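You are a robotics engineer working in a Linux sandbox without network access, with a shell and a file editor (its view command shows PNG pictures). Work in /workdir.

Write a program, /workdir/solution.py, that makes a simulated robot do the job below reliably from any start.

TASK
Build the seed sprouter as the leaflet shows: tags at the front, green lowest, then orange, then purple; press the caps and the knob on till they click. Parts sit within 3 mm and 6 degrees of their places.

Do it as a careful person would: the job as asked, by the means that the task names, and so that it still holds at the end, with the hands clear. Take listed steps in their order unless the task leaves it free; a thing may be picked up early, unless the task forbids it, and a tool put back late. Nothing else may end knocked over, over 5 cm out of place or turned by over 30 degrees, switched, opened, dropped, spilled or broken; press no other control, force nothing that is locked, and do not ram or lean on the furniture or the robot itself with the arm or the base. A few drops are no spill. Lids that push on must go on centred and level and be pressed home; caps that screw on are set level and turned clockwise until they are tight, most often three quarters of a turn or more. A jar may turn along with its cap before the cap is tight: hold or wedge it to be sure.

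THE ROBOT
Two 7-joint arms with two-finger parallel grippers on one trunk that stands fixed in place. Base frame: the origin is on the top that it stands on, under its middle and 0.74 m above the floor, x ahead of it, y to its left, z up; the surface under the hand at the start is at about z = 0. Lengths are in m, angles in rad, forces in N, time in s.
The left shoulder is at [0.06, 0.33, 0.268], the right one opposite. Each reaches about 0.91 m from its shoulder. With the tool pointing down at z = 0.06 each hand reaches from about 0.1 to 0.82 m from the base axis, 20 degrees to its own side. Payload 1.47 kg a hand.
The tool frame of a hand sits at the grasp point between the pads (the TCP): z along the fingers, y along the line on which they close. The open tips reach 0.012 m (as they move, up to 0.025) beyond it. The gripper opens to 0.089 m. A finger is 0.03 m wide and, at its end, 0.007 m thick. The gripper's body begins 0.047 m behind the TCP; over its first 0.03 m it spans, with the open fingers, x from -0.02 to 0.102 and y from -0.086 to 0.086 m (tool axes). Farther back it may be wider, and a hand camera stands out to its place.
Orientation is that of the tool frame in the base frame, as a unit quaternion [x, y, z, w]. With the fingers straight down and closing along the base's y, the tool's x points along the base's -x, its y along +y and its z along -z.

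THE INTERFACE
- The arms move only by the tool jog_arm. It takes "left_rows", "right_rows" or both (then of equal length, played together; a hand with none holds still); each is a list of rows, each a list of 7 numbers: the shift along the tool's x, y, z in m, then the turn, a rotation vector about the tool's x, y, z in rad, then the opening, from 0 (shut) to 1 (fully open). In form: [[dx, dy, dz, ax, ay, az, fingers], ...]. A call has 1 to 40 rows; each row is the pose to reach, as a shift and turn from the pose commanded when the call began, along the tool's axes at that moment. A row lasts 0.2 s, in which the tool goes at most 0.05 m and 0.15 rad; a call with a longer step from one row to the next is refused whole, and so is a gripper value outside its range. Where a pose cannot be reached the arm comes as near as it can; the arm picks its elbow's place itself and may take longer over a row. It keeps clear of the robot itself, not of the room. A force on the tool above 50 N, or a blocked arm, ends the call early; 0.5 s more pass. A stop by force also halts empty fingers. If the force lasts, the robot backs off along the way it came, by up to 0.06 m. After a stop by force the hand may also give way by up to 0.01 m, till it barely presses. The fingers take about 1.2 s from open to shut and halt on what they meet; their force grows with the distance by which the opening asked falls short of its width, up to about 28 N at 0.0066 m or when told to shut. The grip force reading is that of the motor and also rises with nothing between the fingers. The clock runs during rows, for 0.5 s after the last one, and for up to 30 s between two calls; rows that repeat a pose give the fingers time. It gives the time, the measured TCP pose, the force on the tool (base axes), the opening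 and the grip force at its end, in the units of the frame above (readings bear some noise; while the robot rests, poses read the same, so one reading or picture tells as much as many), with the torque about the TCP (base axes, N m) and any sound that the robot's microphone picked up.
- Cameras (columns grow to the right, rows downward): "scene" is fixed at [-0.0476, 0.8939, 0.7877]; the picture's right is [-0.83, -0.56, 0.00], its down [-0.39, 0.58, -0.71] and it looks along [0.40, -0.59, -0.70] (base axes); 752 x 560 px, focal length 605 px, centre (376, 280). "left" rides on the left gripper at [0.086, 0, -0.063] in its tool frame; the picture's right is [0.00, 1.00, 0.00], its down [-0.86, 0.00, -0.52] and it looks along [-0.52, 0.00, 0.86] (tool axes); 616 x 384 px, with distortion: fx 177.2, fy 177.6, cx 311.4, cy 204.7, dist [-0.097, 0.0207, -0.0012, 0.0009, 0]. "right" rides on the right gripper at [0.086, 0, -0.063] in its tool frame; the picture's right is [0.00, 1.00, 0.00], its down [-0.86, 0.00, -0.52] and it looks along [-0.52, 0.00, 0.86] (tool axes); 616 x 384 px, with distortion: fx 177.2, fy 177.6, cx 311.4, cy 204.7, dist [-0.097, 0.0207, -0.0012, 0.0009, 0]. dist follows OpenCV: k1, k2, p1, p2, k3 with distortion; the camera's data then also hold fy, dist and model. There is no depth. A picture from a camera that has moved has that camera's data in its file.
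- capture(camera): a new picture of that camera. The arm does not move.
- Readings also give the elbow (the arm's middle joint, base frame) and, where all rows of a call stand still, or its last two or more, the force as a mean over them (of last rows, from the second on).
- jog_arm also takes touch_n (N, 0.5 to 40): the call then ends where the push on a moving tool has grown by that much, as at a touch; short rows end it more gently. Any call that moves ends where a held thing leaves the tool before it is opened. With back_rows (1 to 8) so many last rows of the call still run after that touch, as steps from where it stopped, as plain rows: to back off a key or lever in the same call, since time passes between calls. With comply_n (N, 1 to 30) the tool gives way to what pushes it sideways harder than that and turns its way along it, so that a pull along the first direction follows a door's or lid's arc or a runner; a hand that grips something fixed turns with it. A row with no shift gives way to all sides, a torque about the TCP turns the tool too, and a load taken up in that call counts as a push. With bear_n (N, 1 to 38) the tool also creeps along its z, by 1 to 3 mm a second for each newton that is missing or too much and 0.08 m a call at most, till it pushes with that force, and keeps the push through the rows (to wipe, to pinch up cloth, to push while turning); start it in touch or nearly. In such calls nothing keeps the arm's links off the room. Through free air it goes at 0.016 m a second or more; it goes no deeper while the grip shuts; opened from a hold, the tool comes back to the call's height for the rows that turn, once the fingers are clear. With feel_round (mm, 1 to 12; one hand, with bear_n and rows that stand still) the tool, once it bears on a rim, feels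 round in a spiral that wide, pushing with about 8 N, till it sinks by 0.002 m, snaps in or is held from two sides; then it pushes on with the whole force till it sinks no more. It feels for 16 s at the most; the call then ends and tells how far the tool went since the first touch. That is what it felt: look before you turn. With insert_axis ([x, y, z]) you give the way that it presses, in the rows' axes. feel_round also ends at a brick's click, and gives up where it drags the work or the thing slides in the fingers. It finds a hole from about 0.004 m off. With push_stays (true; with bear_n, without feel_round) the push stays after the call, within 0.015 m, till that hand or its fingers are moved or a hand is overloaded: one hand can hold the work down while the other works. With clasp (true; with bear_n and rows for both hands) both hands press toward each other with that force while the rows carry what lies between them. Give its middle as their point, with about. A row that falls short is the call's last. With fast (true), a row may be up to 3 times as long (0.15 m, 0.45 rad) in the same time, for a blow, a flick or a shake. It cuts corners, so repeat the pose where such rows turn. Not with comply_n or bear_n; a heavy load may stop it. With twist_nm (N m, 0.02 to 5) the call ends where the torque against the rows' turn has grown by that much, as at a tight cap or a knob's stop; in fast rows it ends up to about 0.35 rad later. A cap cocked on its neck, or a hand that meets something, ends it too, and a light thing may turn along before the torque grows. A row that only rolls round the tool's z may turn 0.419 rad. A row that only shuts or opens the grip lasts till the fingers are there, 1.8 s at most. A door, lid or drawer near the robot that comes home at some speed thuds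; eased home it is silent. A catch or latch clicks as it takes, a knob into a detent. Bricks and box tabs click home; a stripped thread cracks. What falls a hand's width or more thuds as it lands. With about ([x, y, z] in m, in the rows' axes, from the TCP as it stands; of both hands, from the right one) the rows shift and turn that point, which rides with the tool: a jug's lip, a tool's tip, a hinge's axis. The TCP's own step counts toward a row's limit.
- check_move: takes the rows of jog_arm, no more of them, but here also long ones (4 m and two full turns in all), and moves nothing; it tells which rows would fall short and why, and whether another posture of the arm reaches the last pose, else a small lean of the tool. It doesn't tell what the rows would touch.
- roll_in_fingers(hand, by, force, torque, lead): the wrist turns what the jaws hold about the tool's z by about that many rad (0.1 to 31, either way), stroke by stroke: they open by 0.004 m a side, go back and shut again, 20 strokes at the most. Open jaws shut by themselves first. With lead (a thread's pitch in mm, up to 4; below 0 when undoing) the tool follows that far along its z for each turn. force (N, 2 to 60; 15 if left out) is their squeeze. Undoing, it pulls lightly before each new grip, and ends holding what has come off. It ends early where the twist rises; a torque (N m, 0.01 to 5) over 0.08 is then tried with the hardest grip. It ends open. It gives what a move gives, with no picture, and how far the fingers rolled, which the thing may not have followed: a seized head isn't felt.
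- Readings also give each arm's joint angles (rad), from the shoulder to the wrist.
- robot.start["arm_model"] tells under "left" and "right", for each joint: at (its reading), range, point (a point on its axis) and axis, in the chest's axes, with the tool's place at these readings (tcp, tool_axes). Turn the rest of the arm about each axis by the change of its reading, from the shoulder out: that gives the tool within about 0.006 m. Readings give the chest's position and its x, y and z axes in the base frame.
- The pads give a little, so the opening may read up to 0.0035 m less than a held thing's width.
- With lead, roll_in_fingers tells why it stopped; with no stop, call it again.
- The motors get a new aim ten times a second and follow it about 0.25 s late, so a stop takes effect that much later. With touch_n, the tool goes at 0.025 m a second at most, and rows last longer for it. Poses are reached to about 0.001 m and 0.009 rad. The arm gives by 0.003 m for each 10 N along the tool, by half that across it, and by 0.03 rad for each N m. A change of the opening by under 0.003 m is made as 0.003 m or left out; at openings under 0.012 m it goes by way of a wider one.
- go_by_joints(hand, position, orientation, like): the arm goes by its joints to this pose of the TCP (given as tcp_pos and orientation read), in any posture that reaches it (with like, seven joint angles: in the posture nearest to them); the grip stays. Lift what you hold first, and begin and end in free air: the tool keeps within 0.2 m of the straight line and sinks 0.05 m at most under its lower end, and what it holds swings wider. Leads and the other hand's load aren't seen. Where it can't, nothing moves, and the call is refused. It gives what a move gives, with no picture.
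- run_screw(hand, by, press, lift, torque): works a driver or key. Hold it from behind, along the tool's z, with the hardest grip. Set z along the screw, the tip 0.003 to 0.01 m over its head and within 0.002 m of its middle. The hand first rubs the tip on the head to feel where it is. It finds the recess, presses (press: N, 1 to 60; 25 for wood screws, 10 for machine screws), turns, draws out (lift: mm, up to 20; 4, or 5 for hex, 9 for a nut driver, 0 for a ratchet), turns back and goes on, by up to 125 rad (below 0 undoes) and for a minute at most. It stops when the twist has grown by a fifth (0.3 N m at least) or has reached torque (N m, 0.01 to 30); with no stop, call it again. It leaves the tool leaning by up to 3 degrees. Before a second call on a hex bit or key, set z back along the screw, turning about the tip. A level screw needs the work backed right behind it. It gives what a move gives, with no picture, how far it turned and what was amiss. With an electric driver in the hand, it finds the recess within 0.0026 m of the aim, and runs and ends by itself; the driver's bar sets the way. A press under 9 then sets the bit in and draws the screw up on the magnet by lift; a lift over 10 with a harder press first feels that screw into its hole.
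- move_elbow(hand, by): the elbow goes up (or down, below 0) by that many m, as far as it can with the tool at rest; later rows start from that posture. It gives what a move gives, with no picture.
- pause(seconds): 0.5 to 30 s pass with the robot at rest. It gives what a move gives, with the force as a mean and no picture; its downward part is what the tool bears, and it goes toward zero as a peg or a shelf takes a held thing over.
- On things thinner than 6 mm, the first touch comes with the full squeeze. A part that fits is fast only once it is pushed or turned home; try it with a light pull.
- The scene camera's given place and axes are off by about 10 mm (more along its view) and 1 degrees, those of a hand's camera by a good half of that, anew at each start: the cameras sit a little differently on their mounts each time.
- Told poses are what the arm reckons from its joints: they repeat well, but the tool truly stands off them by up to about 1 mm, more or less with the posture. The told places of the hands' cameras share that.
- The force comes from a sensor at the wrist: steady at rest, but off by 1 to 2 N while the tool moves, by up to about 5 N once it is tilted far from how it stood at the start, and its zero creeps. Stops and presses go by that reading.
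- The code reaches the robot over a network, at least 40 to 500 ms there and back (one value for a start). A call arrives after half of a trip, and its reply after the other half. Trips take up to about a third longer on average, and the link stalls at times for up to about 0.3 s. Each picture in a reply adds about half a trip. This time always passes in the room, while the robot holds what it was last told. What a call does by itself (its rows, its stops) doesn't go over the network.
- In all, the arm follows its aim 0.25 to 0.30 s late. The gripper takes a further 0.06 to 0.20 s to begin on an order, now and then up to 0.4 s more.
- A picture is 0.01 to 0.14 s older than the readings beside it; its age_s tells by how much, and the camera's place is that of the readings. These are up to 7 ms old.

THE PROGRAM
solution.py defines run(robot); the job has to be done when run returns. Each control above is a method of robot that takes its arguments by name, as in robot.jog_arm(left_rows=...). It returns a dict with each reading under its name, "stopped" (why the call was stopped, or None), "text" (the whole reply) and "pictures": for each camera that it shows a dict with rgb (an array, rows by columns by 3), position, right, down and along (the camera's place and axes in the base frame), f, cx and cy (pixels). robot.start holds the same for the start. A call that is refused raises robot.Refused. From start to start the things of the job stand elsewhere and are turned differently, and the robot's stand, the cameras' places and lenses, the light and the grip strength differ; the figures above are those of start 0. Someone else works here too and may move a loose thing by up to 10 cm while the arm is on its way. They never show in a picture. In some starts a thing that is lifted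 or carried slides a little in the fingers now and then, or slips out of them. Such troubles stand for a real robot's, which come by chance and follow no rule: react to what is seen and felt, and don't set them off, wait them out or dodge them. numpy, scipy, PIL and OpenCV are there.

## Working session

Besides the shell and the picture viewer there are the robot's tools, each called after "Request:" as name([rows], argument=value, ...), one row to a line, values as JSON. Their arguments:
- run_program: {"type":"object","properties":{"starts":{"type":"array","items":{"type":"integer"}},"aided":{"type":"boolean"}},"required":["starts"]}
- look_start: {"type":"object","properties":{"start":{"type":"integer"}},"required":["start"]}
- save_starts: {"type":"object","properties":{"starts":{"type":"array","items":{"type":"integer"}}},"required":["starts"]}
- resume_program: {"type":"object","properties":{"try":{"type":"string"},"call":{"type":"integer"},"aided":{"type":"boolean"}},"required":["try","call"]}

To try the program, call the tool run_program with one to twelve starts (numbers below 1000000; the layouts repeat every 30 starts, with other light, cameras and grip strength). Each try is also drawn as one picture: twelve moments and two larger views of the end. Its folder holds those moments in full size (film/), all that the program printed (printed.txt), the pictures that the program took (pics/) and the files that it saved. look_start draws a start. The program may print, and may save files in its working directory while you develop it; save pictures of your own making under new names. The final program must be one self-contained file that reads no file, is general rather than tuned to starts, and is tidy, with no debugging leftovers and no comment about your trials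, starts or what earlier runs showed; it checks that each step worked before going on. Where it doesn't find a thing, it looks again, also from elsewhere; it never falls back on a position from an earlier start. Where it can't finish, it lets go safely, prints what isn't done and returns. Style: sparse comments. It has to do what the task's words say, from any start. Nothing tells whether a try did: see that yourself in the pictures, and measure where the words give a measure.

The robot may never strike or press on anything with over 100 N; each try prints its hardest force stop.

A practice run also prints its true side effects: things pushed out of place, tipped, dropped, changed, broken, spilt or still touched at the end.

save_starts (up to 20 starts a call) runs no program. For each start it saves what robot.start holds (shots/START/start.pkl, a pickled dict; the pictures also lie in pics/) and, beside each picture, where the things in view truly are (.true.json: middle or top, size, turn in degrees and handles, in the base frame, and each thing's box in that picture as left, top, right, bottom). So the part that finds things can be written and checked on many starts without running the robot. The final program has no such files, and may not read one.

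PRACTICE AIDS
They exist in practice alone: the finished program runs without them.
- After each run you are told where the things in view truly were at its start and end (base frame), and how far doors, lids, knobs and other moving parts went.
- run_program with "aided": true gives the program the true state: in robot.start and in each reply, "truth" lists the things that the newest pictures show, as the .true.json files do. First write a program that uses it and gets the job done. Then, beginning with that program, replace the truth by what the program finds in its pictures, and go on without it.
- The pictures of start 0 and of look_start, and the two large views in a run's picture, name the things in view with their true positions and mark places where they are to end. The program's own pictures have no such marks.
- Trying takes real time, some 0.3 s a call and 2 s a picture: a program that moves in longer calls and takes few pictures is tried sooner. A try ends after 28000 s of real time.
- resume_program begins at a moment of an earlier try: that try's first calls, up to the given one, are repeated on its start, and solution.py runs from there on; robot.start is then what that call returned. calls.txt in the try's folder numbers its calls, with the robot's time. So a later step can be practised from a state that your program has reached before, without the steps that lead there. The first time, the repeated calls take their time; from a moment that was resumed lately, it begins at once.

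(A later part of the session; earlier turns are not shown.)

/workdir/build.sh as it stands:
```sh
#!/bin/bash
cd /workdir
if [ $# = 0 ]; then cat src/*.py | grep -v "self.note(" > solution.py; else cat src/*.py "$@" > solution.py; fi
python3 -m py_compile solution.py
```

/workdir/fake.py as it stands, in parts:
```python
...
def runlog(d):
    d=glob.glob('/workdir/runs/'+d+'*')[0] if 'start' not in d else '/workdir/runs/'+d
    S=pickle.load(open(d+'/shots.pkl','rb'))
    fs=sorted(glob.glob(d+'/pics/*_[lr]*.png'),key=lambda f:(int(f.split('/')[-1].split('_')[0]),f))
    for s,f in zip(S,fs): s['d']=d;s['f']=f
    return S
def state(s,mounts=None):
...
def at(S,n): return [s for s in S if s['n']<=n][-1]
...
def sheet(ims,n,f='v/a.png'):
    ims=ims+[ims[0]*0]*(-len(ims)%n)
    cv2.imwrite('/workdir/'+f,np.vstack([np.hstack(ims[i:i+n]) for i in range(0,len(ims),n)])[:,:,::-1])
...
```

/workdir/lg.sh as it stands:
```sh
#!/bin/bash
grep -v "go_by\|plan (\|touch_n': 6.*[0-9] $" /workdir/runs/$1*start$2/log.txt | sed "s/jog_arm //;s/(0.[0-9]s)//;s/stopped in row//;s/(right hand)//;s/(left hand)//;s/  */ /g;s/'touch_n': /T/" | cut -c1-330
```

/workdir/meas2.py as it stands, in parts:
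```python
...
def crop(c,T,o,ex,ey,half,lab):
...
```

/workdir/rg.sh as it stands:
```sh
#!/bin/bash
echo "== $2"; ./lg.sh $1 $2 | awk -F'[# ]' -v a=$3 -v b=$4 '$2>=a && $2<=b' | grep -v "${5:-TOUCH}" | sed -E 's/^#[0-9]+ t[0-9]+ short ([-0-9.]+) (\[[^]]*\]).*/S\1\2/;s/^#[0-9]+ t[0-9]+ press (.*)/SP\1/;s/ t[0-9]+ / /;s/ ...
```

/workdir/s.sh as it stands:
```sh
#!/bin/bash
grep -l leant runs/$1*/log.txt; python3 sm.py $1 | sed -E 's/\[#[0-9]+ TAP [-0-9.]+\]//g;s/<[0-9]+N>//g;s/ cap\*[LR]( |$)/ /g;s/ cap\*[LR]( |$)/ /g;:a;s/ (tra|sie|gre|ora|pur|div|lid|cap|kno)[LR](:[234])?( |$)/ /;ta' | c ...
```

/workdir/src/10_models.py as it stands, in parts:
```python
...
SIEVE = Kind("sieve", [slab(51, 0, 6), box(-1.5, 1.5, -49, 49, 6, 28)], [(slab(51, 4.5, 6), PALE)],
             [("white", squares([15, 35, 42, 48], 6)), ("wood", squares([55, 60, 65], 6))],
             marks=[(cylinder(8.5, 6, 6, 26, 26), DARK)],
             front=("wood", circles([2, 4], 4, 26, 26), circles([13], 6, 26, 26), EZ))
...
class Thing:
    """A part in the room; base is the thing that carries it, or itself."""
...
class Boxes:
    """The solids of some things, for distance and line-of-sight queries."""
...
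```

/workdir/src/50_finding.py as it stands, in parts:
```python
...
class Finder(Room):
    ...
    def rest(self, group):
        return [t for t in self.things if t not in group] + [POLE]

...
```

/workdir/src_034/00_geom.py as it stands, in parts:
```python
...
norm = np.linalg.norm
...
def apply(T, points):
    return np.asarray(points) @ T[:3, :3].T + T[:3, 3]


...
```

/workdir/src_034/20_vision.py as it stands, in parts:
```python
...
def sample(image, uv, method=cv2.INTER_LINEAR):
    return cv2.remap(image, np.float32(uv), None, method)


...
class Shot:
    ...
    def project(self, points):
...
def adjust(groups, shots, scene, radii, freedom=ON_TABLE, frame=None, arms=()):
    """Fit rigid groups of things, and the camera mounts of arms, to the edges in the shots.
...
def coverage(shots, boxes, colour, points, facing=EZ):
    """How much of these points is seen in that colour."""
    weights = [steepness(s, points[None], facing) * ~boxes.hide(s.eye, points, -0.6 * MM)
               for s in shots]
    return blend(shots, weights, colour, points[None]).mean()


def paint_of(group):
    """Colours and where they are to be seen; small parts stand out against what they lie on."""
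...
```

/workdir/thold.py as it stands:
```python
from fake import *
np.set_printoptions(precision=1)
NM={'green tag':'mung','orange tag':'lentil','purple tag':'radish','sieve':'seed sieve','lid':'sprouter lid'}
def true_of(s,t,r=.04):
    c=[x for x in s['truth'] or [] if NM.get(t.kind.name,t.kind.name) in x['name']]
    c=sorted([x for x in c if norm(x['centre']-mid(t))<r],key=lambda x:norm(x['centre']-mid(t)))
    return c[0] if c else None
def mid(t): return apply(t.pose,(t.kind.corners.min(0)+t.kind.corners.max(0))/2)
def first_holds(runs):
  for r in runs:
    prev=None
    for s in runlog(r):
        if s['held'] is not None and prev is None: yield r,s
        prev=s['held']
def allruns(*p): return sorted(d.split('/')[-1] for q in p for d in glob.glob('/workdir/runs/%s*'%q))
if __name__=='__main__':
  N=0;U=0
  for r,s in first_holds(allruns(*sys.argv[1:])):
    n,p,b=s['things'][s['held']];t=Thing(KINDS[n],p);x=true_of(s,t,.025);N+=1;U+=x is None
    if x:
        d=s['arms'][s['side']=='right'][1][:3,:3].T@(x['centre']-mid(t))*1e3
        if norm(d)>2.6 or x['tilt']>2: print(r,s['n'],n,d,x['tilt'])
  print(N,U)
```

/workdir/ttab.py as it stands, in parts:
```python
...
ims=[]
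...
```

```bash
cd /workdir && ./rg.sh 036 133 0 999 "TOUCH\|rate" | head -70
```

```text
== 133
#423 FELL [ 511.76 -137.32 6. ]
#425 overlook 0.512 -0.137 
#425 looks (0.32, [512, -137, 19]) (0.25, [512, -137, 26]) (0.09, [431, 154, 97])
#433 looks (0.29, [512, -137, 19]) (0.21, [515, -137, 26]) (0.05, [504, -136, 15])
#433 EXAMINE 4 0.499
#433 find_part [ 513. -138. 21.] tilt 1 err [0. 0. 2.] true tilt 0 (5.1s)
#433 plan orange tag right 0.114 False [0.2 0.05 0. ]
#435 seen 0.054 0.0
#437 refine orange tag 0.714 [ 0. -0.49 21.08]
#446 down 2.594
#448 plan orange tag left 0.011 True [0.38 0.14 0.09]
#451 seen 2.029 0.0
#453 refine orange tag 0.944 [ 0. -1.23 0.62]
#458 left {} pos [200.2 50.8 94.5] F [0.2, -0.3, 0] w 0.0 4 : the held thing left the tool
#458 TROUBLE the orange tag left the fingers
#460 FELL [200.57 50.72 58.4 ]
#463 overlook 0.201 0.051 
#463 looks (0.06, [-108, 144, 2]) (0.02, [417, 225, 2]) (0.02, [-21, -69, 13])
#465 overlook 0.2 0.2 
#465 looks (0.54, [194, 53, 13]) (0.41, [201, 51, 13]) (0.24, [188, 47, 2])
#474 looks (0.45, [192, 50, 13]) (0.25, [201, 51, 13]) (0.05, [191, 39, 2])
#474 EXAMINE 4 0.611
#474 find_part [192. 51. 13.] tilt 0 err [0. 1. 0.] true tilt 0 (5.8s)
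#474 plan orange tag right 0.289 True [0.38 0.14 0.09]
#476 seen 0.981 0.0
#478 refine orange tag 0.818 [ -0. -0.93 -24.26]
#488 refine basin 0.858 [-0. 0.13 -0.77]
S-0.0[ 0.01 -0.31] #493 refine basin 0.786 [-0.04 -0.3 -0.16]
#493 confirm 0.926 [ 0.32 -0.2 1.29 -1.71 0.23 -1.43]
#493 plan divider right 0.214 True [0.45 0.15 0.08]
#495 seen 3.152 0.004
#497 refine divider 0.671 [-0. -1.24 -6.16]
#504 refine basin 0.911 [-0.34 0.27 1.1 ]
S6.9[-0.3 0.23] S6.7[ 0.2 -0.37] S14.3[-0.1 1.23] S24.0[0.9 0.43] S14.2[-1.1 -0.47] S25.0[-1.2 1.23] #519 refine basin 0.927 [-0.15 0.53 0.85]
S6.9[0.08 0.5 ] S6.8[ 0.58 -0.2 ] S6.9[-0.62 0.2 ] S13.8[0.08 1.7 ] S13.9[1.28 1. ] S14.7[-0.22 -0.4 ] S25.6[ 1.28 -0.5 ] S14.7[ 0.18 -2.3 ] S6.6[-1.22 1.1 ] S14.0[-0.32 2.3 ] S14.8[-1.52 -0.2 ] S14.1[1.48 1.9 ] S15.0[-1.02 -1.8 ] S25.8[ 1.58 -2. ] #548 TROUBLE the divider does not go in
#552 down 6.8
#554 plan divider left 0.033 True [0.45 0.15 0.08]
#559 seen 2.233 0.007
#561 refine divider 0.964 [-0. -0.33 -2.14]
#568 refine basin 0.928 [ 0.07 -0.96 -0.7 ]
S-0.2[-0.09 0.19] #573 refine basin 0.943 [ 0.2 0.38 -0.04]
#573 confirm 0.939 [ -0.1 -0.12 0.38 -12.8 2.13 1.94]
#577 end
```

```bash
cd /workdir && ./build.sh dev_log.py
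```

```text
(no output)
```

Request:
run_program(starts=[134,135,136,137,138,139,140,141,142,143,144,145], aided=true)

```text
start 134: the program ran to its end; ended at 1246 s after 562 calls; force stops 0; side effects: none; picture: runs/037_start134/film.png
truly, at the start (base frame, m): sprouter basin middle [0.421, 0.158, 0.023], turned 0.0 degrees; sprouting tray middle [0.272, 0.366, 0.021], turned 5.0 degrees; seed sieve middle [0.311, -0.015, 0.014], turned -98.0 degrees; sieve divider middle [0.434, -0.238, 0.017], turned -87.0 degrees; mung tag middle [0.51, -0.148, 0.019], turned -87.0 degrees; sprouting tray middle [0.451, 0.338, 0.021], turned -77.0 degrees; seed sieve middle [0.453, -0.019, 0.014], turned -100.0 degrees; sieve divider middle [0.473, -0.237, 0.017], turned -87.0 degrees; lentil tag middle [0.43, -0.151, 0.019], turned -87.0 degrees; seed sieve middle [0.309, -0.154, 0.014], turned -106.0 degrees; sieve divider middle [0.513, -0.235, 0.017], turned -87.0 degrees; radish tag middle [0.47, -0.15, 0.019], turned -87.0 degrees; sprouting tray middle [0.243, 0.55, 0.021], turned -15.0 degrees; sprouter lid middle [0.549, 0.567, 0.013], turned 114.0 degrees; siphon cap middle [0.246, 0.218, 0.008], turned 87.0 degrees; siphon cap middle [0.299, 0.11, 0.008], turned 177.0 degrees
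truly, at the end (base frame, m): sprouter basin middle [0.421, 0.158, 0.023], turned 0.0 degrees; sprouting tray middle [0.421, 0.147, 0.095], turned 0.0 degrees; seed sieve middle [0.421, 0.16, 0.092], turned 0.0 degrees; mung tag middle [0.421, 0.081, 0.064], turned -180.0 degrees; sprouting tray middle [0.421, 0.146, 0.06], turned 0.0 degrees; seed sieve middle [0.422, 0.159, 0.057], turned 0.0 degrees; lentil tag middle [0.421, 0.082, 0.099], turned 0.0 degrees; seed sieve middle [0.421, 0.16, 0.127], turned 0.0 degrees; radish tag middle [0.42, 0.082, 0.134], turned 180.0 degrees; sprouting tray middle [0.421, 0.147, 0.13], turned 0.0 degrees; sprouter lid middle [0.42, 0.16, 0.157], turned 90.0 degrees; lid knob middle [0.42, 0.16, 0.167], turned 58.0 degrees; slotted parts board middle [0.473, -0.212, 0.007], turned -87.0 degrees
Setback: the divider left the fingers.
The sprouter is built.

start 135: the program ran to its end; ended at 1084 s after 507 calls; force stops 0; side effects: none; picture: runs/037_start135/film.png
truly, at the start (base frame, m): sprouter basin middle [0.405, -0.256, 0.023], turned 173.0 degrees; sprouting tray middle [0.279, -0.076, 0.021], turned 86.0 degrees; seed sieve middle [0.322, -0.424, 0.014], turned 74.0 degrees; sieve divider middle [0.425, -0.62, 0.017], turned -90.0 degrees; mung tag middle [0.505, -0.533, 0.019], turned -90.0 degrees; sprouting tray middle [0.45, -0.067, 0.021], turned -86.0 degrees; seed sieve middle [0.67, -0.583, 0.014], turned 72.0 degrees; sieve divider middle [0.465, -0.62, 0.017], turned -90.0 degrees; lentil tag middle [0.425, -0.533, 0.019], turned -90.0 degrees; seed sieve middle [0.279, -0.577, 0.014], turned -93.0 degrees; sieve divider middle [0.505, -0.62, 0.017], turned -90.0 degrees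; radish tag middle [0.465, -0.533, 0.019], turned -90.0 degrees; sprouting tray middle [0.276, 0.148, 0.021], turned 5.0 degrees; sprouter lid middle [0.531, 0.123, 0.013], turned -177.0 degrees; siphon cap middle [0.29, -0.314, 0.008], turned -29.0 degrees; siphon cap middle [0.382, 0.118, 0.008], turned -121.0 degrees
truly, at the end (base frame, m): sprouter basin middle [0.405, -0.256, 0.023], turned 173.0 degrees; sprouting tray middle [0.407, -0.243, 0.095], turned 174.0 degrees; seed sieve middle [0.407, -0.255, 0.057], turned 173.0 degrees; sieve divider middle [0.407, -0.255, 0.06], turned -6.0 degrees; mung tag middle [0.415, -0.178, 0.064], turned 174.0 degrees; sprouting tray middle [0.407, -0.243, 0.06], turned 173.0 degrees; seed sieve middle [0.406, -0.255, 0.127], turned 174.0 degrees; sieve divider middle [0.406, -0.255, 0.095], turned -6.0 degrees; lentil tag middle [0.415, -0.178, 0.099], turned 174.0 degrees; seed sieve middle [0.406, -0.255, 0.092], turned 174.0 degrees; sieve divider middle [0.406, -0.255, 0.13], turned -6.0 degrees; radish tag middle [0.415, -0.178, 0.134], turned 174.0 degrees; sprouting tray middle [0.407, -0.243, 0.13], turned 174.0 degrees; sprouter lid middle [0.405, -0.256, 0.157], turned -6.0 degrees; siphon cap middle [0.377, -0.279, 0.126], turned 93.0 degrees; siphon cap middle [0.377, -0.278, 0.091], turned 49.0 degrees
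The sprouter is built.

start 136: the program ran to its end; ended at 1278 s after 544 calls; force stops 0; side effects: none; picture: runs/037_start136/film.png
truly, at the start (base frame, m): sprouter basin middle [0.399, 0.141, 0.023], turned -85.0 degrees; sprouting tray middle [0.331, 0.322, 0.021], turned -14.0 degrees; seed sieve middle [0.291, -0.014, 0.014], turned 102.0 degrees; sieve divider middle [0.417, -0.203, 0.017], turned -93.0 degrees; mung tag middle [0.501, -0.12, 0.019], turned -93.0 degrees; sprouting tray middle [0.498, 0.346, 0.021], turned -93.0 degrees; seed sieve middle [0.465, -0.015, 0.014], turned -90.0 degrees; sieve divider middle [0.457, -0.205, 0.017], turned -93.0 degrees; lentil tag middle [0.421, -0.116, 0.019], turned -93.0 degrees; seed sieve middle [0.279, -0.171, 0.014], turned -119.0 degrees; sieve divider middle [0.497, -0.207, 0.017], turned -93.0 degrees; radish tag middle [0.461, -0.118, 0.019], turned -93.0 degrees; sprouting tray middle [0.297, 0.501, 0.021], turned -94.0 degrees; sprouter lid middle [0.586, 0.523, 0.013], turned 99.0 degrees; siphon cap middle [0.211, 0.256, 0.008], turned 44.0 degrees; siphon cap middle [0.199, 0.075, 0.008], turned 101.0 degrees
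truly, at the end (base frame, m): sprouter basin middle [0.399, 0.141, 0.023], turned -85.0 degrees; sprouting tray middle [0.387, 0.14, 0.06], turned -85.0 degrees; seed sieve middle [0.399, 0.141, 0.092], turned -85.0 degrees; mung tag middle [0.322, 0.134, 0.064], turned -86.0 degrees; sprouting tray middle [0.387, 0.14, 0.095], turned -85.0 degrees; seed sieve middle [0.399, 0.141, 0.057], turned -85.0 degrees; lentil tag middle [0.321, 0.135, 0.099], turned 95.0 degrees; seed sieve middle [0.4, 0.14, 0.127], turned -85.0 degrees; radish tag middle [0.322, 0.134, 0.134], turned 94.0 degrees; sprouting tray middle [0.387, 0.139, 0.13], turned -85.0 degrees; sprouter lid middle [0.4, 0.14, 0.157], turned 5.0 degrees; siphon cap middle [0.427, 0.117, 0.091], turned -154.0 degrees; siphon cap middle [0.428, 0.117, 0.126], turned 149.0 degrees; siphon cap middle [0.428, 0.117, 0.056], turned -122.0 degrees; lid knob middle [0.4, 0.14, 0.167], turned -126.0 degrees; slotted parts board middle [0.459, -0.18, 0.007], turned -93.0 degrees
Setback: the cap is not where it was.
The sprouter is built.

start 137: the program ran to its end; ended at 1112 s after 534 calls; force stops 0; side effects: none; picture: runs/037_start137/film.png
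truly, at the start (base frame, m): sprouter basin middle [0.431, -0.254, 0.023], turned 24.0 degrees; sprouting tray middle [0.298, -0.061, 0.021], turned -89.0 degrees; seed sieve middle [0.262, -0.422, 0.014], turned 98.0 degrees; sieve divider middle [0.477, -0.628, 0.017], turned -69.0 degrees; mung tag middle [0.521, -0.518, 0.019], turned -69.0 degrees; sprouting tray middle [0.47, -0.05, 0.021], turned -96.0 degrees; seed sieve middle [0.476, -0.418, 0.014], turned -91.0 degrees; sieve divider middle [0.515, -0.613, 0.017], turned -69.0 degrees; lentil tag middle [0.446, -0.547, 0.019], turned -69.0 degrees; seed sieve middle [0.228, -0.568, 0.014], turned -108.0 degrees; sieve divider middle [0.552, -0.599, 0.017], turned -69.0 degrees; radish tag middle [0.483, -0.532, 0.019], turned -69.0 degrees; sprouting tray middle [0.198, 0.121, 0.021], turned -42.0 degrees; sprouter lid middle [0.51, 0.139, 0.013], turned 13.0 degrees; siphon cap middle [0.35, -0.383, 0.008], turned -70.0 degrees; siphon cap middle [0.23, -0.268, 0.008], turned 137.0 degrees
truly, at the end (base frame, m): sprouter basin middle [0.432, -0.254, 0.023], turned 24.0 degrees; sprouting tray middle [0.436, -0.265, 0.095], turned 24.0 degrees; seed sieve middle [0.431, -0.254, 0.092], turned 24.0 degrees; sieve divider middle [0.43, -0.254, 0.13], turned 24.0 degrees; mung tag middle [0.463, -0.325, 0.064], turned 24.0 degrees; sprouting tray middle [0.436, -0.265, 0.06], turned 24.0 degrees; seed sieve middle [0.432, -0.254, 0.057], turned 24.0 degrees; sieve divider middle [0.431, -0.254, 0.095], turned 24.0 degrees; lentil tag middle [0.463, -0.326, 0.099], turned 24.0 degrees; seed sieve middle [0.43, -0.254, 0.127], turned 24.0 degrees; sieve divider middle [0.431, -0.254, 0.06], turned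 24.0 degrees; radish tag middle [0.462, -0.326, 0.134], turned 24.0 degrees; sprouting tray middle [0.436, -0.266, 0.13], turned 24.0 degrees; sprouter lid middle [0.43, -0.254, 0.157], turned 24.0 degrees; siphon cap middle [0.444, -0.22, 0.126], turned -71.0 degrees; siphon cap middle [0.445, -0.219, 0.056], turned -99.0 degrees
The sprouter is built.

start 138: the program ran to its end; ended at 1178 s after 483 calls; force stops 0; side effects: none; picture: runs/037_start138/film.png
truly, at the start (base frame, m): sprouter basin middle [0.322, -0.048, 0.023], turned -7.0 degrees; sprouting tray middle [0.22, 0.191, 0.021], turned 90.0 degrees; seed sieve middle [0.104, -0.15, 0.014], turned 27.0 degrees; sieve divider middle [0.401, -0.457, 0.017], turned -67.0 degrees; mung tag middle [0.441, -0.346, 0.019], turned -67.0 degrees; sprouting tray middle [0.387, 0.125, 0.021], turned -90.0 degrees; seed sieve middle [0.374, -0.206, 0.014], turned -99.0 degrees; sieve divider middle [0.438, -0.441, 0.017], turned -67.0 degrees; lentil tag middle [0.367, -0.377, 0.019], turned -67.0 degrees; seed sieve middle [0.234, -0.367, 0.014], turned -97.0 degrees; sieve divider middle [0.475, -0.426, 0.017], turned -67.0 degrees; radish tag middle [0.404, -0.361, 0.019], turned -67.0 degrees; sprouting tray middle [0.272, 0.358, 0.021], turned -48.0 degrees; sprouter lid middle [0.554, 0.272, 0.013], turned 93.0 degrees; siphon cap middle [0.261, -0.265, 0.008], turned -90.0 degrees; siphon cap middle [0.158, 0.06, 0.008], turned 5.0 degrees
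truly, at the end (base frame, m): sprouter basin middle [0.322, -0.048, 0.023], turned -7.0 degrees; sprouting tray middle [0.321, -0.06, 0.095], turned -7.0 degrees; seed sieve middle [0.322, -0.048, 0.092], turned -7.0 degrees; mung tag middle [0.313, -0.125, 0.064], turned -7.0 degrees; sprouting tray middle [0.321, -0.06, 0.06], turned -7.0 degrees; seed sieve middle [0.323, -0.047, 0.057], turned -7.0 degrees; lentil tag middle [0.313, -0.125, 0.099], turned -7.0 degrees; seed sieve middle [0.322, -0.048, 0.127], turned -7.0 degrees; radish tag middle [0.313, -0.125, 0.134], turned -7.0 degrees; sprouting tray middle [0.321, -0.06, 0.13], turned -7.0 degrees; sprouter lid middle [0.322, -0.047, 0.157], turned 173.0 degrees; lid knob middle [0.322, -0.047, 0.167], turned 123.0 degrees; slotted parts board middle [0.428, -0.419, 0.007], turned -67.0 degrees
The sprouter is built.

start 139: the program ran to its end; ended at 1709 s after 699 calls; force stops 0; side effects: none; picture: runs/037_start139/film.png
truly, at the start (base frame, m): sprouter basin middle [0.388, 0.095, 0.023], turned -49.0 degrees; sprouting tray middle [0.323, 0.276, 0.021], turned 138.0 degrees; seed sieve middle [0.229, 0.033, 0.014], turned -127.0 degrees; sieve divider middle [0.142, -0.216, 0.017], turned -126.0 degrees; mung tag middle [0.258, -0.193, 0.019], turned -126.0 degrees; sprouting tray middle [0.543, 0.164, 0.021], turned -138.0 degrees; seed sieve middle [0.294, -0.088, 0.014], turned -128.0 degrees; sieve divider middle [0.174, -0.24, 0.017], turned -126.0 degrees; lentil tag middle [0.193, -0.146, 0.019], turned -126.0 degrees; seed sieve middle [0.089, 0.094, 0.014], turned -154.0 degrees; sieve divider middle [0.206, -0.263, 0.017], turned -126.0 degrees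; radish tag middle [0.225, -0.169, 0.019], turned -126.0 degrees; sprouting tray middle [0.466, 0.467, 0.021], turned -63.0 degrees; sprouter lid middle [0.683, 0.439, 0.013], turned -147.0 degrees; siphon cap middle [0.421, -0.049, 0.008], turned -58.0 degrees; siphon cap middle [0.653, 0.189, 0.008], turned 164.0 degrees
truly, at the end (base frame, m): sprouter basin middle [0.388, 0.095, 0.023], turned -49.0 degrees; sprouting tray middle [0.38, 0.087, 0.095], turned -49.0 degrees; seed sieve middle [0.389, 0.095, 0.057], turned -49.0 degrees; mung tag middle [0.33, 0.044, 0.064], turned 131.0 degrees; sprouting tray middle [0.379, 0.087, 0.06], turned -49.0 degrees; seed sieve middle [0.39, 0.095, 0.092], turned -49.0 degrees; sieve divider middle [0.39, 0.095, 0.095], turned 131.0 degrees; lentil tag middle [0.33, 0.044, 0.099], turned -49.0 degrees; seed sieve middle [0.389, 0.095, 0.127], turned -49.0 degrees; sieve divider middle [0.389, 0.095, 0.13], turned 131.0 degrees; radish tag middle [0.33, 0.043, 0.134], turned 131.0 degrees; sprouting tray middle [0.38, 0.086, 0.13], turned -49.0 degrees; sprouter lid middle [0.389, 0.095, 0.157], turned 41.0 degrees; siphon cap middle [0.426, 0.092, 0.126], turned 153.0 degrees; lid knob middle [0.389, 0.095, 0.167], turned 134.0 degrees; slotted parts board middle [0.19, -0.22, 0.007], turned -126.0 degrees
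Setback: the cap is not where it was.
Setback: the cap is not where it was.
Setback: the tray left the fingers.
Setback: the divider left the fingers.
Setback: the lid left the fingers.
The sprouter is built.

start 140: the program ran to its end; ended at 796 s after 284 calls; force stops 0; side effects: none; picture: runs/037_start140/film.png
truly, at the start (base frame, m): sprouter basin middle [0.41, -0.05, 0.023], turned -90.0 degrees; sprouting tray middle [0.236, 0.116, 0.021], turned -109.0 degrees; seed sieve middle [0.162, -0.186, 0.014], turned -61.0 degrees; sieve divider middle [0.52, -0.438, 0.017], turned -88.0 degrees; mung tag middle [0.596, -0.348, 0.019], turned -88.0 degrees; sprouting tray middle [0.489, 0.121, 0.021], turned -89.0 degrees; seed sieve middle [0.506, -0.197, 0.014], turned -93.0 degrees; sieve divider middle [0.559, -0.436, 0.017], turned -88.0 degrees; lentil tag middle [0.516, -0.351, 0.019], turned -88.0 degrees; seed sieve middle [0.312, -0.311, 0.014], turned -75.0 degrees; sieve divider middle [0.599, -0.435, 0.017], turned -88.0 degrees; radish tag middle [0.556, -0.349, 0.019], turned -88.0 degrees; sprouting tray middle [0.347, 0.337, 0.021], turned -20.0 degrees; sprouter lid middle [0.511, 0.27, 0.013], turned 93.0 degrees; siphon cap middle [0.284, -0.034, 0.008], turned 117.0 degrees; siphon cap middle [0.331, -0.155, 0.008], turned -142.0 degrees
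truly, at the end (base frame, m): 
Setback: no way to take the knob.
Setback: no way to take the knob.
Setback: no way to take the knob.
Setback: no way to take the knob.
Setback: no way to take the knob.
Setback: no way to take the knob.
Setback: no way to take the knob.
Setback: no way to take the knob.
Stopped: the sieve is nowhere to be seen. Not done: sieve, cap, green tag, divider, tray, sieve, cap, orange tag, divider, tray, sieve, cap, purple tag, divider, lid, knob.

start 141: the program ran to its end; ended at 2687 s after 1057 calls; force stops 0; side effects: none; picture: runs/037_start141/film.png
truly, at the start (base frame, m): sprouter basin middle [0.367, 0.143, 0.023], turned -91.0 degrees; sprouting tray middle [0.327, 0.296, 0.021], turned -88.0 degrees; seed sieve middle [0.197, 0.107, 0.014], turned -58.0 degrees; sieve divider middle [0.457, -0.274, 0.017], turned -75.0 degrees; mung tag middle [0.511, -0.169, 0.019], turned -75.0 degrees; sprouting tray middle [0.507, 0.352, 0.021], turned -4.0 degrees; seed sieve middle [0.5, -0.038, 0.014], turned -166.0 degrees; sieve divider middle [0.495, -0.263, 0.017], turned -75.0 degrees; lentil tag middle [0.434, -0.19, 0.019], turned -75.0 degrees; seed sieve middle [0.302, -0.089, 0.014], turned -83.0 degrees; sieve divider middle [0.534, -0.253, 0.017], turned -75.0 degrees; radish tag middle [0.472, -0.179, 0.019], turned -75.0 degrees; sprouting tray middle [0.266, 0.5, 0.021], turned -66.0 degrees; sprouter lid middle [0.486, 0.55, 0.013], turned 165.0 degrees; siphon cap middle [0.273, -0.003, 0.008], turned -167.0 degrees; siphon cap middle [0.149, 0.308, 0.008], turned 89.0 degrees
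truly, at the end (base frame, m): sprouter basin middle [0.367, 0.143, 0.023], turned -91.0 degrees; sprouting tray middle [0.355, 0.142, 0.06], turned -91.0 degrees; seed sieve middle [0.368, 0.142, 0.057], turned -91.0 degrees; mung tag middle [0.289, 0.144, 0.064], turned -91.0 degrees; sprouting tray middle [0.355, 0.142, 0.095], turned -91.0 degrees; seed sieve middle [0.367, 0.143, 0.092], turned -91.0 degrees; lentil tag middle [0.29, 0.143, 0.099], turned 89.0 degrees; seed sieve middle [0.368, 0.142, 0.127], turned -91.0 degrees; sieve divider middle [0.368, 0.142, 0.13], turned 89.0 degrees; radish tag middle [0.29, 0.143, 0.134], turned 89.0 degrees; sprouting tray middle [0.356, 0.142, 0.13], turned -91.0 degrees; sprouter lid middle [0.368, 0.142, 0.157], turned 89.0 degrees; siphon cap middle [0.393, 0.116, 0.091], turned 52.0 degrees; siphon cap middle [0.394, 0.115, 0.126], turned 169.0 degrees; lid knob middle [0.368, 0.142, 0.167], turned 152.0 degrees; slotted parts board middle [0.492, -0.236, 0.007], turned -71.0 degrees
Setback: no way to take the cap.
Setback: no way to take the cap.
Setback: no way to take the cap.
Setback: no way to take the cap.
Setback: no way to take the cap.
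Setback: no way to take the cap.
Setback: no way to take the cap.
Setback: no way to take the cap.
Setback: the cap left the fingers.
Setback: the orange tag left the fingers.
Setback: the purple tag left the fingers.
The sprouter is built.

start 142: the program ran to its end; ended at 1197 s after 555 calls; force stops 0; side effects: none; picture: runs/037_start142/film.png
truly, at the start (base frame, m): sprouter basin middle [0.389, 0.224, 0.023], turned -91.0 degrees; sprouting tray middle [0.215, 0.34, 0.021], turned -103.0 degrees; seed sieve middle [0.162, 0.093, 0.014], turned -157.0 degrees; sieve divider middle [0.416, -0.131, 0.017], turned -101.0 degrees; mung tag middle [0.51, -0.06, 0.019], turned -101.0 degrees; sprouting tray middle [0.459, 0.473, 0.021], turned -91.0 degrees; seed sieve middle [0.338, 0.078, 0.014], turned -94.0 degrees; sieve divider middle [0.455, -0.138, 0.017], turned -101.0 degrees; lentil tag middle [0.432, -0.045, 0.019], turned -101.0 degrees; seed sieve middle [0.303, -0.091, 0.014], turned -122.0 degrees; sieve divider middle [0.494, -0.145, 0.017], turned -101.0 degrees; radish tag middle [0.471, -0.053, 0.019], turned -101.0 degrees; sprouting tray middle [0.167, 0.548, 0.021], turned -124.0 degrees; sprouter lid middle [0.496, 0.657, 0.013], turned -159.0 degrees; siphon cap middle [0.517, 0.35, 0.008], turned -136.0 degrees; siphon cap middle [0.266, 0.227, 0.008], turned -78.0 degrees
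truly, at the end (base frame, m): sprouter basin middle [0.389, 0.224, 0.023], turned -91.0 degrees; sprouting tray middle [0.377, 0.225, 0.06], turned -91.0 degrees; seed sieve middle [0.39, 0.225, 0.092], turned -91.0 degrees; mung tag middle [0.311, 0.226, 0.064], turned -91.0 degrees; sprouting tray middle [0.377, 0.225, 0.095], turned -91.0 degrees; seed sieve middle [0.39, 0.225, 0.057], turned -91.0 degrees; lentil tag middle [0.311, 0.227, 0.099], turned -91.0 degrees; seed sieve middle [0.39, 0.225, 0.127], turned -91.0 degrees; sieve divider middle [0.39, 0.225, 0.13], turned -91.0 degrees; radish tag middle [0.311, 0.226, 0.134], turned -91.0 degrees; sprouting tray middle [0.376, 0.225, 0.13], turned -91.0 degrees; sprouter lid middle [0.388, 0.225, 0.157], turned 179.0 degrees; siphon cap middle [0.415, 0.198, 0.126], turned -128.0 degrees; siphon cap middle [0.415, 0.198, 0.091], turned -148.0 degrees; siphon cap middle [0.415, 0.198, 0.056], turned 23.0 degrees; lid knob middle [0.388, 0.225, 0.167], turned -163.0 degrees
Setback: the cap is not where it was.
The sprouter is built.

start 143: the program ran to its end; ended at 1358 s after 614 calls; force stops 0; side effects: none; picture: runs/037_start143/film.png
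truly, at the start (base frame, m): sprouter basin middle [0.382, 0.112, 0.023], turned -128.0 degrees; sprouting tray middle [0.33, 0.414, 0.021], turned -161.0 degrees; seed sieve middle [0.196, 0.01, 0.014], turned 46.0 degrees; sieve divider middle [0.152, -0.23, 0.017], turned -141.0 degrees; mung tag middle [0.27, -0.239, 0.019], turned -141.0 degrees; sprouting tray middle [0.586, 0.188, 0.021], turned -121.0 degrees; seed sieve middle [0.327, -0.101, 0.014], turned -135.0 degrees; sieve divider middle [0.177, -0.262, 0.017], turned -141.0 degrees; lentil tag middle [0.22, -0.176, 0.019], turned -141.0 degrees; seed sieve middle [0.067, -0.135, 0.014], turned -18.0 degrees; sieve divider middle [0.202, -0.293, 0.017], turned -141.0 degrees; radish tag middle [0.245, -0.207, 0.019], turned -141.0 degrees; sprouting tray middle [0.484, 0.531, 0.021], turned 38.0 degrees; sprouter lid middle [0.706, 0.384, 0.013], turned 162.0 degrees; siphon cap middle [0.51, 0.07, 0.008], turned -11.0 degrees; siphon cap middle [0.538, 0.339, 0.008], turned 121.0 degrees
truly, at the end (base frame, m): sprouter basin middle [0.382, 0.112, 0.023], turned -128.0 degrees; sprouting tray middle [0.372, 0.121, 0.095], turned -128.0 degrees; seed sieve middle [0.382, 0.113, 0.057], turned -128.0 degrees; mung tag middle [0.32, 0.161, 0.064], turned -128.0 degrees; sprouting tray middle [0.372, 0.121, 0.06], turned -128.0 degrees; seed sieve middle [0.382, 0.113, 0.092], turned -128.0 degrees; sieve divider middle [0.382, 0.113, 0.095], turned -128.0 degrees; lentil tag middle [0.32, 0.161, 0.099], turned -128.0 degrees; seed sieve middle [0.383, 0.114, 0.127], turned -128.0 degrees; sieve divider middle [0.383, 0.114, 0.13], turned -128.0 degrees; radish tag middle [0.321, 0.161, 0.134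], turned -128.0 degrees; sprouting tray middle [0.372, 0.121, 0.13], turned -128.0 degrees; sprouter lid middle [0.382, 0.114, 0.157], turned -38.0 degrees; siphon cap middle [0.387, 0.077, 0.126], turned 164.0 degrees; siphon cap middle [0.386, 0.077, 0.091], turned 142.0 degrees; lid knob middle [0.382, 0.114, 0.167], turned -87.0 degrees
Setback: the tray does not go in.
The sprouter is built.

start 144: the program ran to its end; ended at 1310 s after 640 calls; force stops 0; side effects: none; picture: runs/037_start144/film.png
truly, at the start (base frame, m): sprouter basin middle [0.413, 0.174, 0.023], turned 91.0 degrees; sprouting tray middle [0.312, 0.325, 0.021], turned -90.0 degrees; seed sieve middle [0.311, 0.012, 0.014], turned 170.0 degrees; sieve divider middle [0.427, -0.215, 0.017], turned -107.0 degrees; mung tag middle [0.528, -0.155, 0.019], turned -107.0 degrees; sprouting tray middle [0.527, 0.344, 0.021], turned -106.0 degrees; seed sieve middle [0.464, -0.006, 0.014], turned -155.0 degrees; sieve divider middle [0.465, -0.227, 0.017], turned -107.0 degrees; lentil tag middle [0.451, -0.132, 0.019], turned -107.0 degrees; seed sieve middle [0.262, -0.16, 0.014], turned -102.0 degrees; sieve divider middle [0.503, -0.238, 0.017], turned -107.0 degrees; radish tag middle [0.49, -0.143, 0.019], turned -107.0 degrees; sprouting tray middle [0.304, 0.508, 0.021], turned -118.0 degrees; sprouter lid middle [0.601, 0.559, 0.013], turned -172.0 degrees; siphon cap middle [0.14, 0.237, 0.008], turned 151.0 degrees; siphon cap middle [0.183, 0.135, 0.008], turned -166.0 degrees
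truly, at the end (base frame, m): sprouter basin middle [0.413, 0.173, 0.023], turned 92.0 degrees; sprouting tray middle [0.426, 0.174, 0.06], turned 92.0 degrees; seed sieve middle [0.414, 0.174, 0.092], turned 92.0 degrees; sieve divider middle [0.413, 0.173, 0.06], turned 92.0 degrees; mung tag middle [0.49, 0.176, 0.064], turned -88.0 degrees; sprouting tray middle [0.426, 0.174, 0.095], turned 92.0 degrees; seed sieve middle [0.413, 0.173, 0.057], turned 92.0 degrees; sieve divider middle [0.414, 0.174, 0.095], turned 92.0 degrees; lentil tag middle [0.491, 0.177, 0.099], turned -88.0 degrees; seed sieve middle [0.414, 0.174, 0.127], turned 93.0 degrees; sieve divider middle [0.414, 0.173, 0.13], turned -88.0 degrees; radish tag middle [0.492, 0.177, 0.134], turned -88.0 degrees; sprouting tray middle [0.426, 0.174, 0.13], turned 93.0 degrees; sprouter lid middle [0.413, 0.173, 0.157], turned -87.0 degrees; siphon cap middle [0.386, 0.198, 0.126], turned -118.0 degrees; siphon cap middle [0.386, 0.198, 0.056], turned -8.0 degrees
Setback: the sieve does not go in.
Setback: the sieve left the fingers.
The sprouter is built.

start 145: the program ran to its end; ended at 1237 s after 537 calls; force stops 0; side effects: none; picture: runs/037_start145/film.png
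truly, at the start (base frame, m): sprouter basin middle [0.471, 0.157, 0.023], turned 2.0 degrees; sprouting tray middle [0.199, 0.251, 0.021], turned -100.0 degrees; seed sieve middle [0.294, 0.009, 0.014], turned -82.0 degrees; sieve divider middle [0.417, -0.239, 0.017], turned -103.0 degrees; mung tag middle [0.514, -0.172, 0.019], turned -103.0 degrees; sprouting tray middle [0.487, 0.323, 0.021], turned -80.0 degrees; seed sieve middle [0.468, -0.025, 0.014], turned 43.0 degrees; sieve divider middle [0.456, -0.248, 0.017], turned -103.0 degrees; lentil tag middle [0.436, -0.154, 0.019], turned -103.0 degrees; seed sieve middle [0.306, -0.151, 0.014], turned -95.0 degrees; sieve divider middle [0.495, -0.257, 0.017], turned -103.0 degrees; radish tag middle [0.475, -0.163, 0.019], turned -103.0 degrees; sprouting tray middle [0.204, 0.431, 0.021], turned -112.0 degrees; sprouter lid middle [0.522, 0.492, 0.013], turned -28.0 degrees; siphon cap middle [0.345, 0.194, 0.008], turned -11.0 degrees; siphon cap middle [0.304, 0.122, 0.008], turned -79.0 degrees
truly, at the end (base frame, m): sprouter basin middle [0.471, 0.157, 0.023], turned 2.0 degrees; sprouting tray middle [0.471, 0.145, 0.095], turned 2.0 degrees; seed sieve middle [0.471, 0.158, 0.092], turned 2.0 degrees; mung tag middle [0.474, 0.08, 0.064], turned -178.0 degrees; sprouting tray middle [0.471, 0.145, 0.06], turned 2.0 degrees; seed sieve middle [0.472, 0.157, 0.057], turned 2.0 degrees; lentil tag middle [0.473, 0.08, 0.099], turned -178.0 degrees; seed sieve middle [0.47, 0.158, 0.127], turned 2.0 degrees; radish tag middle [0.473, 0.081, 0.134], turned 2.0 degrees; sprouting tray middle [0.47, 0.146, 0.13], turned 2.0 degrees; sprouter lid middle [0.469, 0.158, 0.157], turned -88.0 degrees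; lid knob middle [0.469, 0.158, 0.167], turned -31.0 degrees; slotted parts board middle [0.461, -0.224, 0.007], turned -103.0 degrees
Setback: the tray is not where it was.
The sprouter is built.
```

```bash
cd /workdir && ./s.sh 037 | cut -c1-900; ./rg.sh 037 140 0 999 "TOUCH\|refine\|overlook\|seen\|rate cap\|mouth" | cut -c1-150 | head -75
```

```text
037_start134 labelTrue kno*R^x[found z7 t90 e1 t90] cap*R sieL(1.7) divR[#481 divider left the fingers]^x[found z17 t0 e0 t0] t1246
037_start135 labelTrue cap*L capR:6 traR^x[found z21 t0 e0 t0][moved #365 70 0.01] traR{#376 0.39 -0 -0 -4} t1084
037_start136 labelTrue cap*L capR[#387 cap is not where it was] capR^x[found z10 t1 e2 t0][moved #403 53 0.01] t1278
037_start137 labelTrue kno*R cap*L lidR:2(2.2) t1112
037_start138 labelTrue cap*L knoL(1.7) t1178
037_start139 labelTrue cap*L cap*L[#111 cap is not where it was] cap*L^x[found z7 t90 e1 t90][moved #128 59 0.58] cap*L[#133 cap is not where it was]^x[found z7 t90 e1 t88] cap*L[#147 REFUSED go_by_joints it found no way there; nothing moved] traL[#293 tray left the fingers]^x[found z21 t0 e0 t0] capL^x[found z7 t90 e1 t90][moved #364 115 1.57] divR[#464 divider left the fingers]^x[found z2 t90 e1 t90] div*L lidL<thud>[#637 lid left the fingers]^x[found z13 t0 e0 t0] t1709
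037_start140 labelTrue ^ cap*R sieR^xx^x^^^xx^^^^xxx^^^^[#281 STOPPED the sieve is nowhere to be seen] t796
037_start141 labelTrue cap*R^x[found z7 t90 e1 t90]^x[found z7 t90 e1 t90][#127 TROUBLE no way to take the cap]^x[found z7 t90 e1 t90]^x[found z7 t90 e1 t90][#147 TROUBLE no way to take the cap]^x[found z7 t90 e1 t90]^x[found z7 t90 e1 t90]^x[found z7 t90 e1 t90][#177 TROUBLE no way to take the cap][#180 TROUBLE no way to take the cap]^x[found z7 t90 e1 t90]^x[found z7 t90 e1 t90][#211 TROUBLE no way to take the cap]^x[found z7 t90 e1 t90]^x[found z7 t90 e1 t90]^x[found z7 t90 e1 t90][#239 TROUBLE no way to take the cap]^x[found z7 t90 e1 t90]^x[found z7 t90 e1 t90][#265 TROUBLE no way to take the cap]^x[found z7 t90 e1 t90]^x[found z7 t90 e1 t90][#295 TROUBLE no way to take the cap] traL:3{#307 0.48 -0 0 1} capR[#348 cap left the fingers]^x[found z11 t60 e217 t0] cap*R[#366 DRAGGED [-0.6 0.4 3.3] 0.144]^x[found z11 t70 e1 t105] capL^x[found z6 t92 e209 t90][moved #411 21 1.61] capL:6 or
037_start142 labelTrue cap*R[#87 cap is not where it was] cap*R^x[found z7 t90 e107 t0][moved #107 109 2.27] cap*L traL:6 capL:5 t1197
037_start143 labelTrue kno*R cap*R traL:20(9.8){#152 0.57 -0 4 8}{#167 0.57 0 4 8}[#196 tray does not go in] divL:14 divL:9 knoR:2(1.6) t1358
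037_start144 labelTrue cap*R traL{#152 0.81 0 5 1}{#154 0.76 0 5 -1} sieR:20(15.4){#176 0.36 6 12 -26}{#191 0.32 2 13 2}[#220 sieve does not go in] traL{#326 0.39 0 -1 -1} sieL[#344 sieve left the fingers]^x[found z14 t0 e1 t0] capL:6 sieL(1.6) lidL:5 t1310
037_start145 labelTrue cap*L^x[found z7 t90 e139 t90] cap*L traL[#367 tray is not where it was] traL^x[found z21 t0 e1 t0][moved #387 51 0.01] traL{#401 0.49 -1 0 -3} t1237
== 140
#23 take_stock [] [array([ 4.06, -6.35, -10.53, -3.24, -2.58, -2.9 ]), array([ 4.07, 2.35, -4.12, 1.8 , -0.04, -2.71])] (22.0s)
#41 face basin True 18 
#41 study_basin [array([ 3.57, -5.49, -10.27, -1.19, -1.7 , -2.18]), array([ 4.28, 2.01, -4.65, 0.73, -0.02, -2.94])] (2.5s)
#41 TROUBLE no way to take the knob
#41 TROUBLE no way to take the knob
#41 TROUBLE no way to take the knob
#41 TROUBLE no way to take the knob
#41 TROUBLE no way to take the knob
#41 TROUBLE no way to take the knob
#41 TROUBLE no way to take the knob
#41 TROUBLE no way to take the knob
#48 FELL [289.24 -44.42 7.3 ]
#51 looks (0.73, [224, -28, 7]) (0.43, [218, -28, 12]) (0.29, [164, -19, 12])
#60 looks (0.6, [223, -28, 7]) (0.13, [225, -30, 12])
#60 EXAMINE 4 0.749
#60 find_part [224. -28. 7.] tilt 90 err [1. 1. 0.] true tilt 90 (3.6s)
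#62 plan cap right 0.928 False [ 0.35 -0.44 0.01]
#76 down -0.5
#78 plan cap right 1.001 False [ 0.25 -0.05 0. ]
#91 down 0.355
#96 plan cap right 1.354 False [ 0.35 -0.44 0.01]
#110 down -0.1
#112 plan cap right 0.849 False [0.23 0. 0. ]
#124 down -0.476
#129 plan cap right 0.94 False [ 0.35 -0.44 0.01]
#142 down -0.3
#144 plan cap right 1.283 False [0.38 0.2 0. ]
#160 down -0.501
#162 plan tray left 0.002 True [ 0.41 -0.05 0.04]
#165 rate tray 0.82 [501.43 121.25 21. ] 
#174 hold 0.648 [-0.98 0.64 0.02]
S-0.637[ 0.25 -0.75] #179 confirm 0.923 [ 0.02 1.19 0.41 -3.11 1.4 -9.12]
#179 plan sieve right 0.107 True [ 0.41 -0.05 0.04]
#182 rate sieve 0 [ 505.93 -196.76 14. ] 
#182 rate sieve 0 [ 505.93 -196.77 14. ] 
#182 rate sieve 0 [ 496.26 -196.34 14. ] 
#182 rate sieve 0 [ 506.17 -190.94 14. ] 
#182 rate sieve 0 [ 505.4 -206.77 14. ] 
#184 rate sieve 0 [ 506.32 -196.93 14. ] 
#184 rate sieve 0 [ 506.32 -196.92 14. ] 
#184 rate sieve 0 [ 506.33 -196.93 14. ] 
#184 rate sieve 0 [ 506.32 -196.93 14. ] 
#184 rate sieve 0 [ 505.86 -206.94 14. ] 
#184 FELL [ 505.93 -197.04 -0. ]
#186 looks (0.27, [506, -197, 14]) (0.1, [560, -455, 14]) (0, [554, -383, 14])
#194 looks (0.09, [508, -198, 14])
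#194 EXAMINE 4 0.0
#202 looks (0.04, [565, -449, 14])
#202 EXAMINE 4 0.0
#205 looks (0.13, [386, -68, 14]) (0, [563, -446, 14]) (0, [440, 1, 14])
#213 looks (0, [392, -26, 14])
#213 EXAMINE 4 0.0
#215 looks (0.07, [62, -323, 14]) (0.04, [242, 73, 14]) (0.03, [464, -62, 14])
#217 looks (0.09, [302, 317, 14]) (0.07, [224, 53, 14]) (0.07, [725, 134, 14])
#226 looks (0.04, [347, 352, 14])
#226 EXAMINE 4 0.0
#235 looks (0.02, [253, 103, 14])
#235 EXAMINE 4 0.0
#238 looks (0, [560, -375, 14]) (0, [563, -450, 14]) (0, [734, -381, 14])
#240 looks (0.21, [633, 134, 14]) (0.07, [723, 134, 14]) (0.01, [834, 311, 14])
#242 looks (0, [555, -375, 14]) (0, [561, -450, 14]) (0, [909, -381, 14])
#246 looks (0.28, [395, 368, 14]) (0.1, [209, 101, 14]) (0.1, [281, 110, 14])
#254 looks (0.09, [359, 353, 14])
#254 EXAMINE 4 0.0
#263 looks (0.02, [244, 119, 14])
#263 EXAMINE 4 0.0
#271 looks (0.01, [256, 115, 14])
#271 EXAMINE 4 0.0
#274 looks (0.05, [98, -867, 14]) (0.05, [65, -339, 14]) (0.03, [-52, -855, 14])
#276 looks (0.07, [197, 648, 14]) (0.02, [365, 426, 14]) (0.01, [371, 354, 14])
#278 looks (0.06, [855, 543, 14]) (0.01, [783, 528, 14]) (0.01, [834, 474, 14])
#281 looks (0.1, [74, 342, 14]) (0.06, [35, 639, 14]) (0.05, [416, 381, 14])
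#284 end
```

```bash
cd /workdir && cat > t140.py <<'E'
from thold import *
np.set_printoptions(precision=2)
S=runlog('037_start140');ims=[];ims2=[]
for n in (182,184,186,188,190,192):
    s=at(S,n);W,sh=state(s);W0,_=state(at(S,182))
    t=min([t for t in W0.things if t.kind is SIEVE],key=lambda t:norm(t.middle-[.506,-.197,0]))
    scene=W0.rest([t]);tr=Thing(SIEVE,t.pose)
    sup=adjust([[tr]],[sh],scene,(5,3,2))
    px=sample(sh.image,sh.project(apply(tr.pose,SIEVE.paint[0][1])[None]))[0]
    l=np.log(px+8)
    print(n,sup,[round(coverage([sh],Boxes(scene),*e),2) for e in paint_of([tr])],np.median(px,0),np.median(l[:,1]-l[:,0]),np.median(l[:,2]-l[:,0]),np.median(sh.image[...,0][sh.colours['wood']>.9]))
    ims.append(crop(sh,t.middle,125,1,str(n)));ims2.append(crop(sh,t.middle,125,1,im=np.dstack([sh.colours['wood'],sh.colours['white'],sh.colours['pale']])*255))
sheet(ims+ims2,6)
E
python3 t140.py
```

```text
182 [np.float64(0.9857142857142858)] [np.float64(0.13), np.float64(0.81)] [207.58 165.83 136.14] -0.21710014 -0.40453744 163.75192
184 [np.float64(0.975609756097561)] [np.float64(0.14), np.float64(0.81)] [200.66 161.94 134.97] -0.20732188 -0.37722492 146.96486
186 [np.float64(0.96875)] [np.float64(0.3), np.float64(0.97)] [246.38 201.61 172.16] -0.19221258 -0.33762574 152.40253
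188 [np.float64(0.9615384615384616)] [np.float64(0.2), np.float64(0.92)] [215.02 174.55 147.21] -0.19925618 -0.35869145 135.44824
190 [np.float64(0.9743589743589743)] [np.float64(0.22), np.float64(0.89)] [223.24 181.88 154.2 ] -0.19895387 -0.3569033 145.51765
192 [np.float64(0.96)] [np.float64(0.05), np.float64(0.62)] [184.37 145.96 118.13] -0.22627687 -0.42649436 139.2737
```

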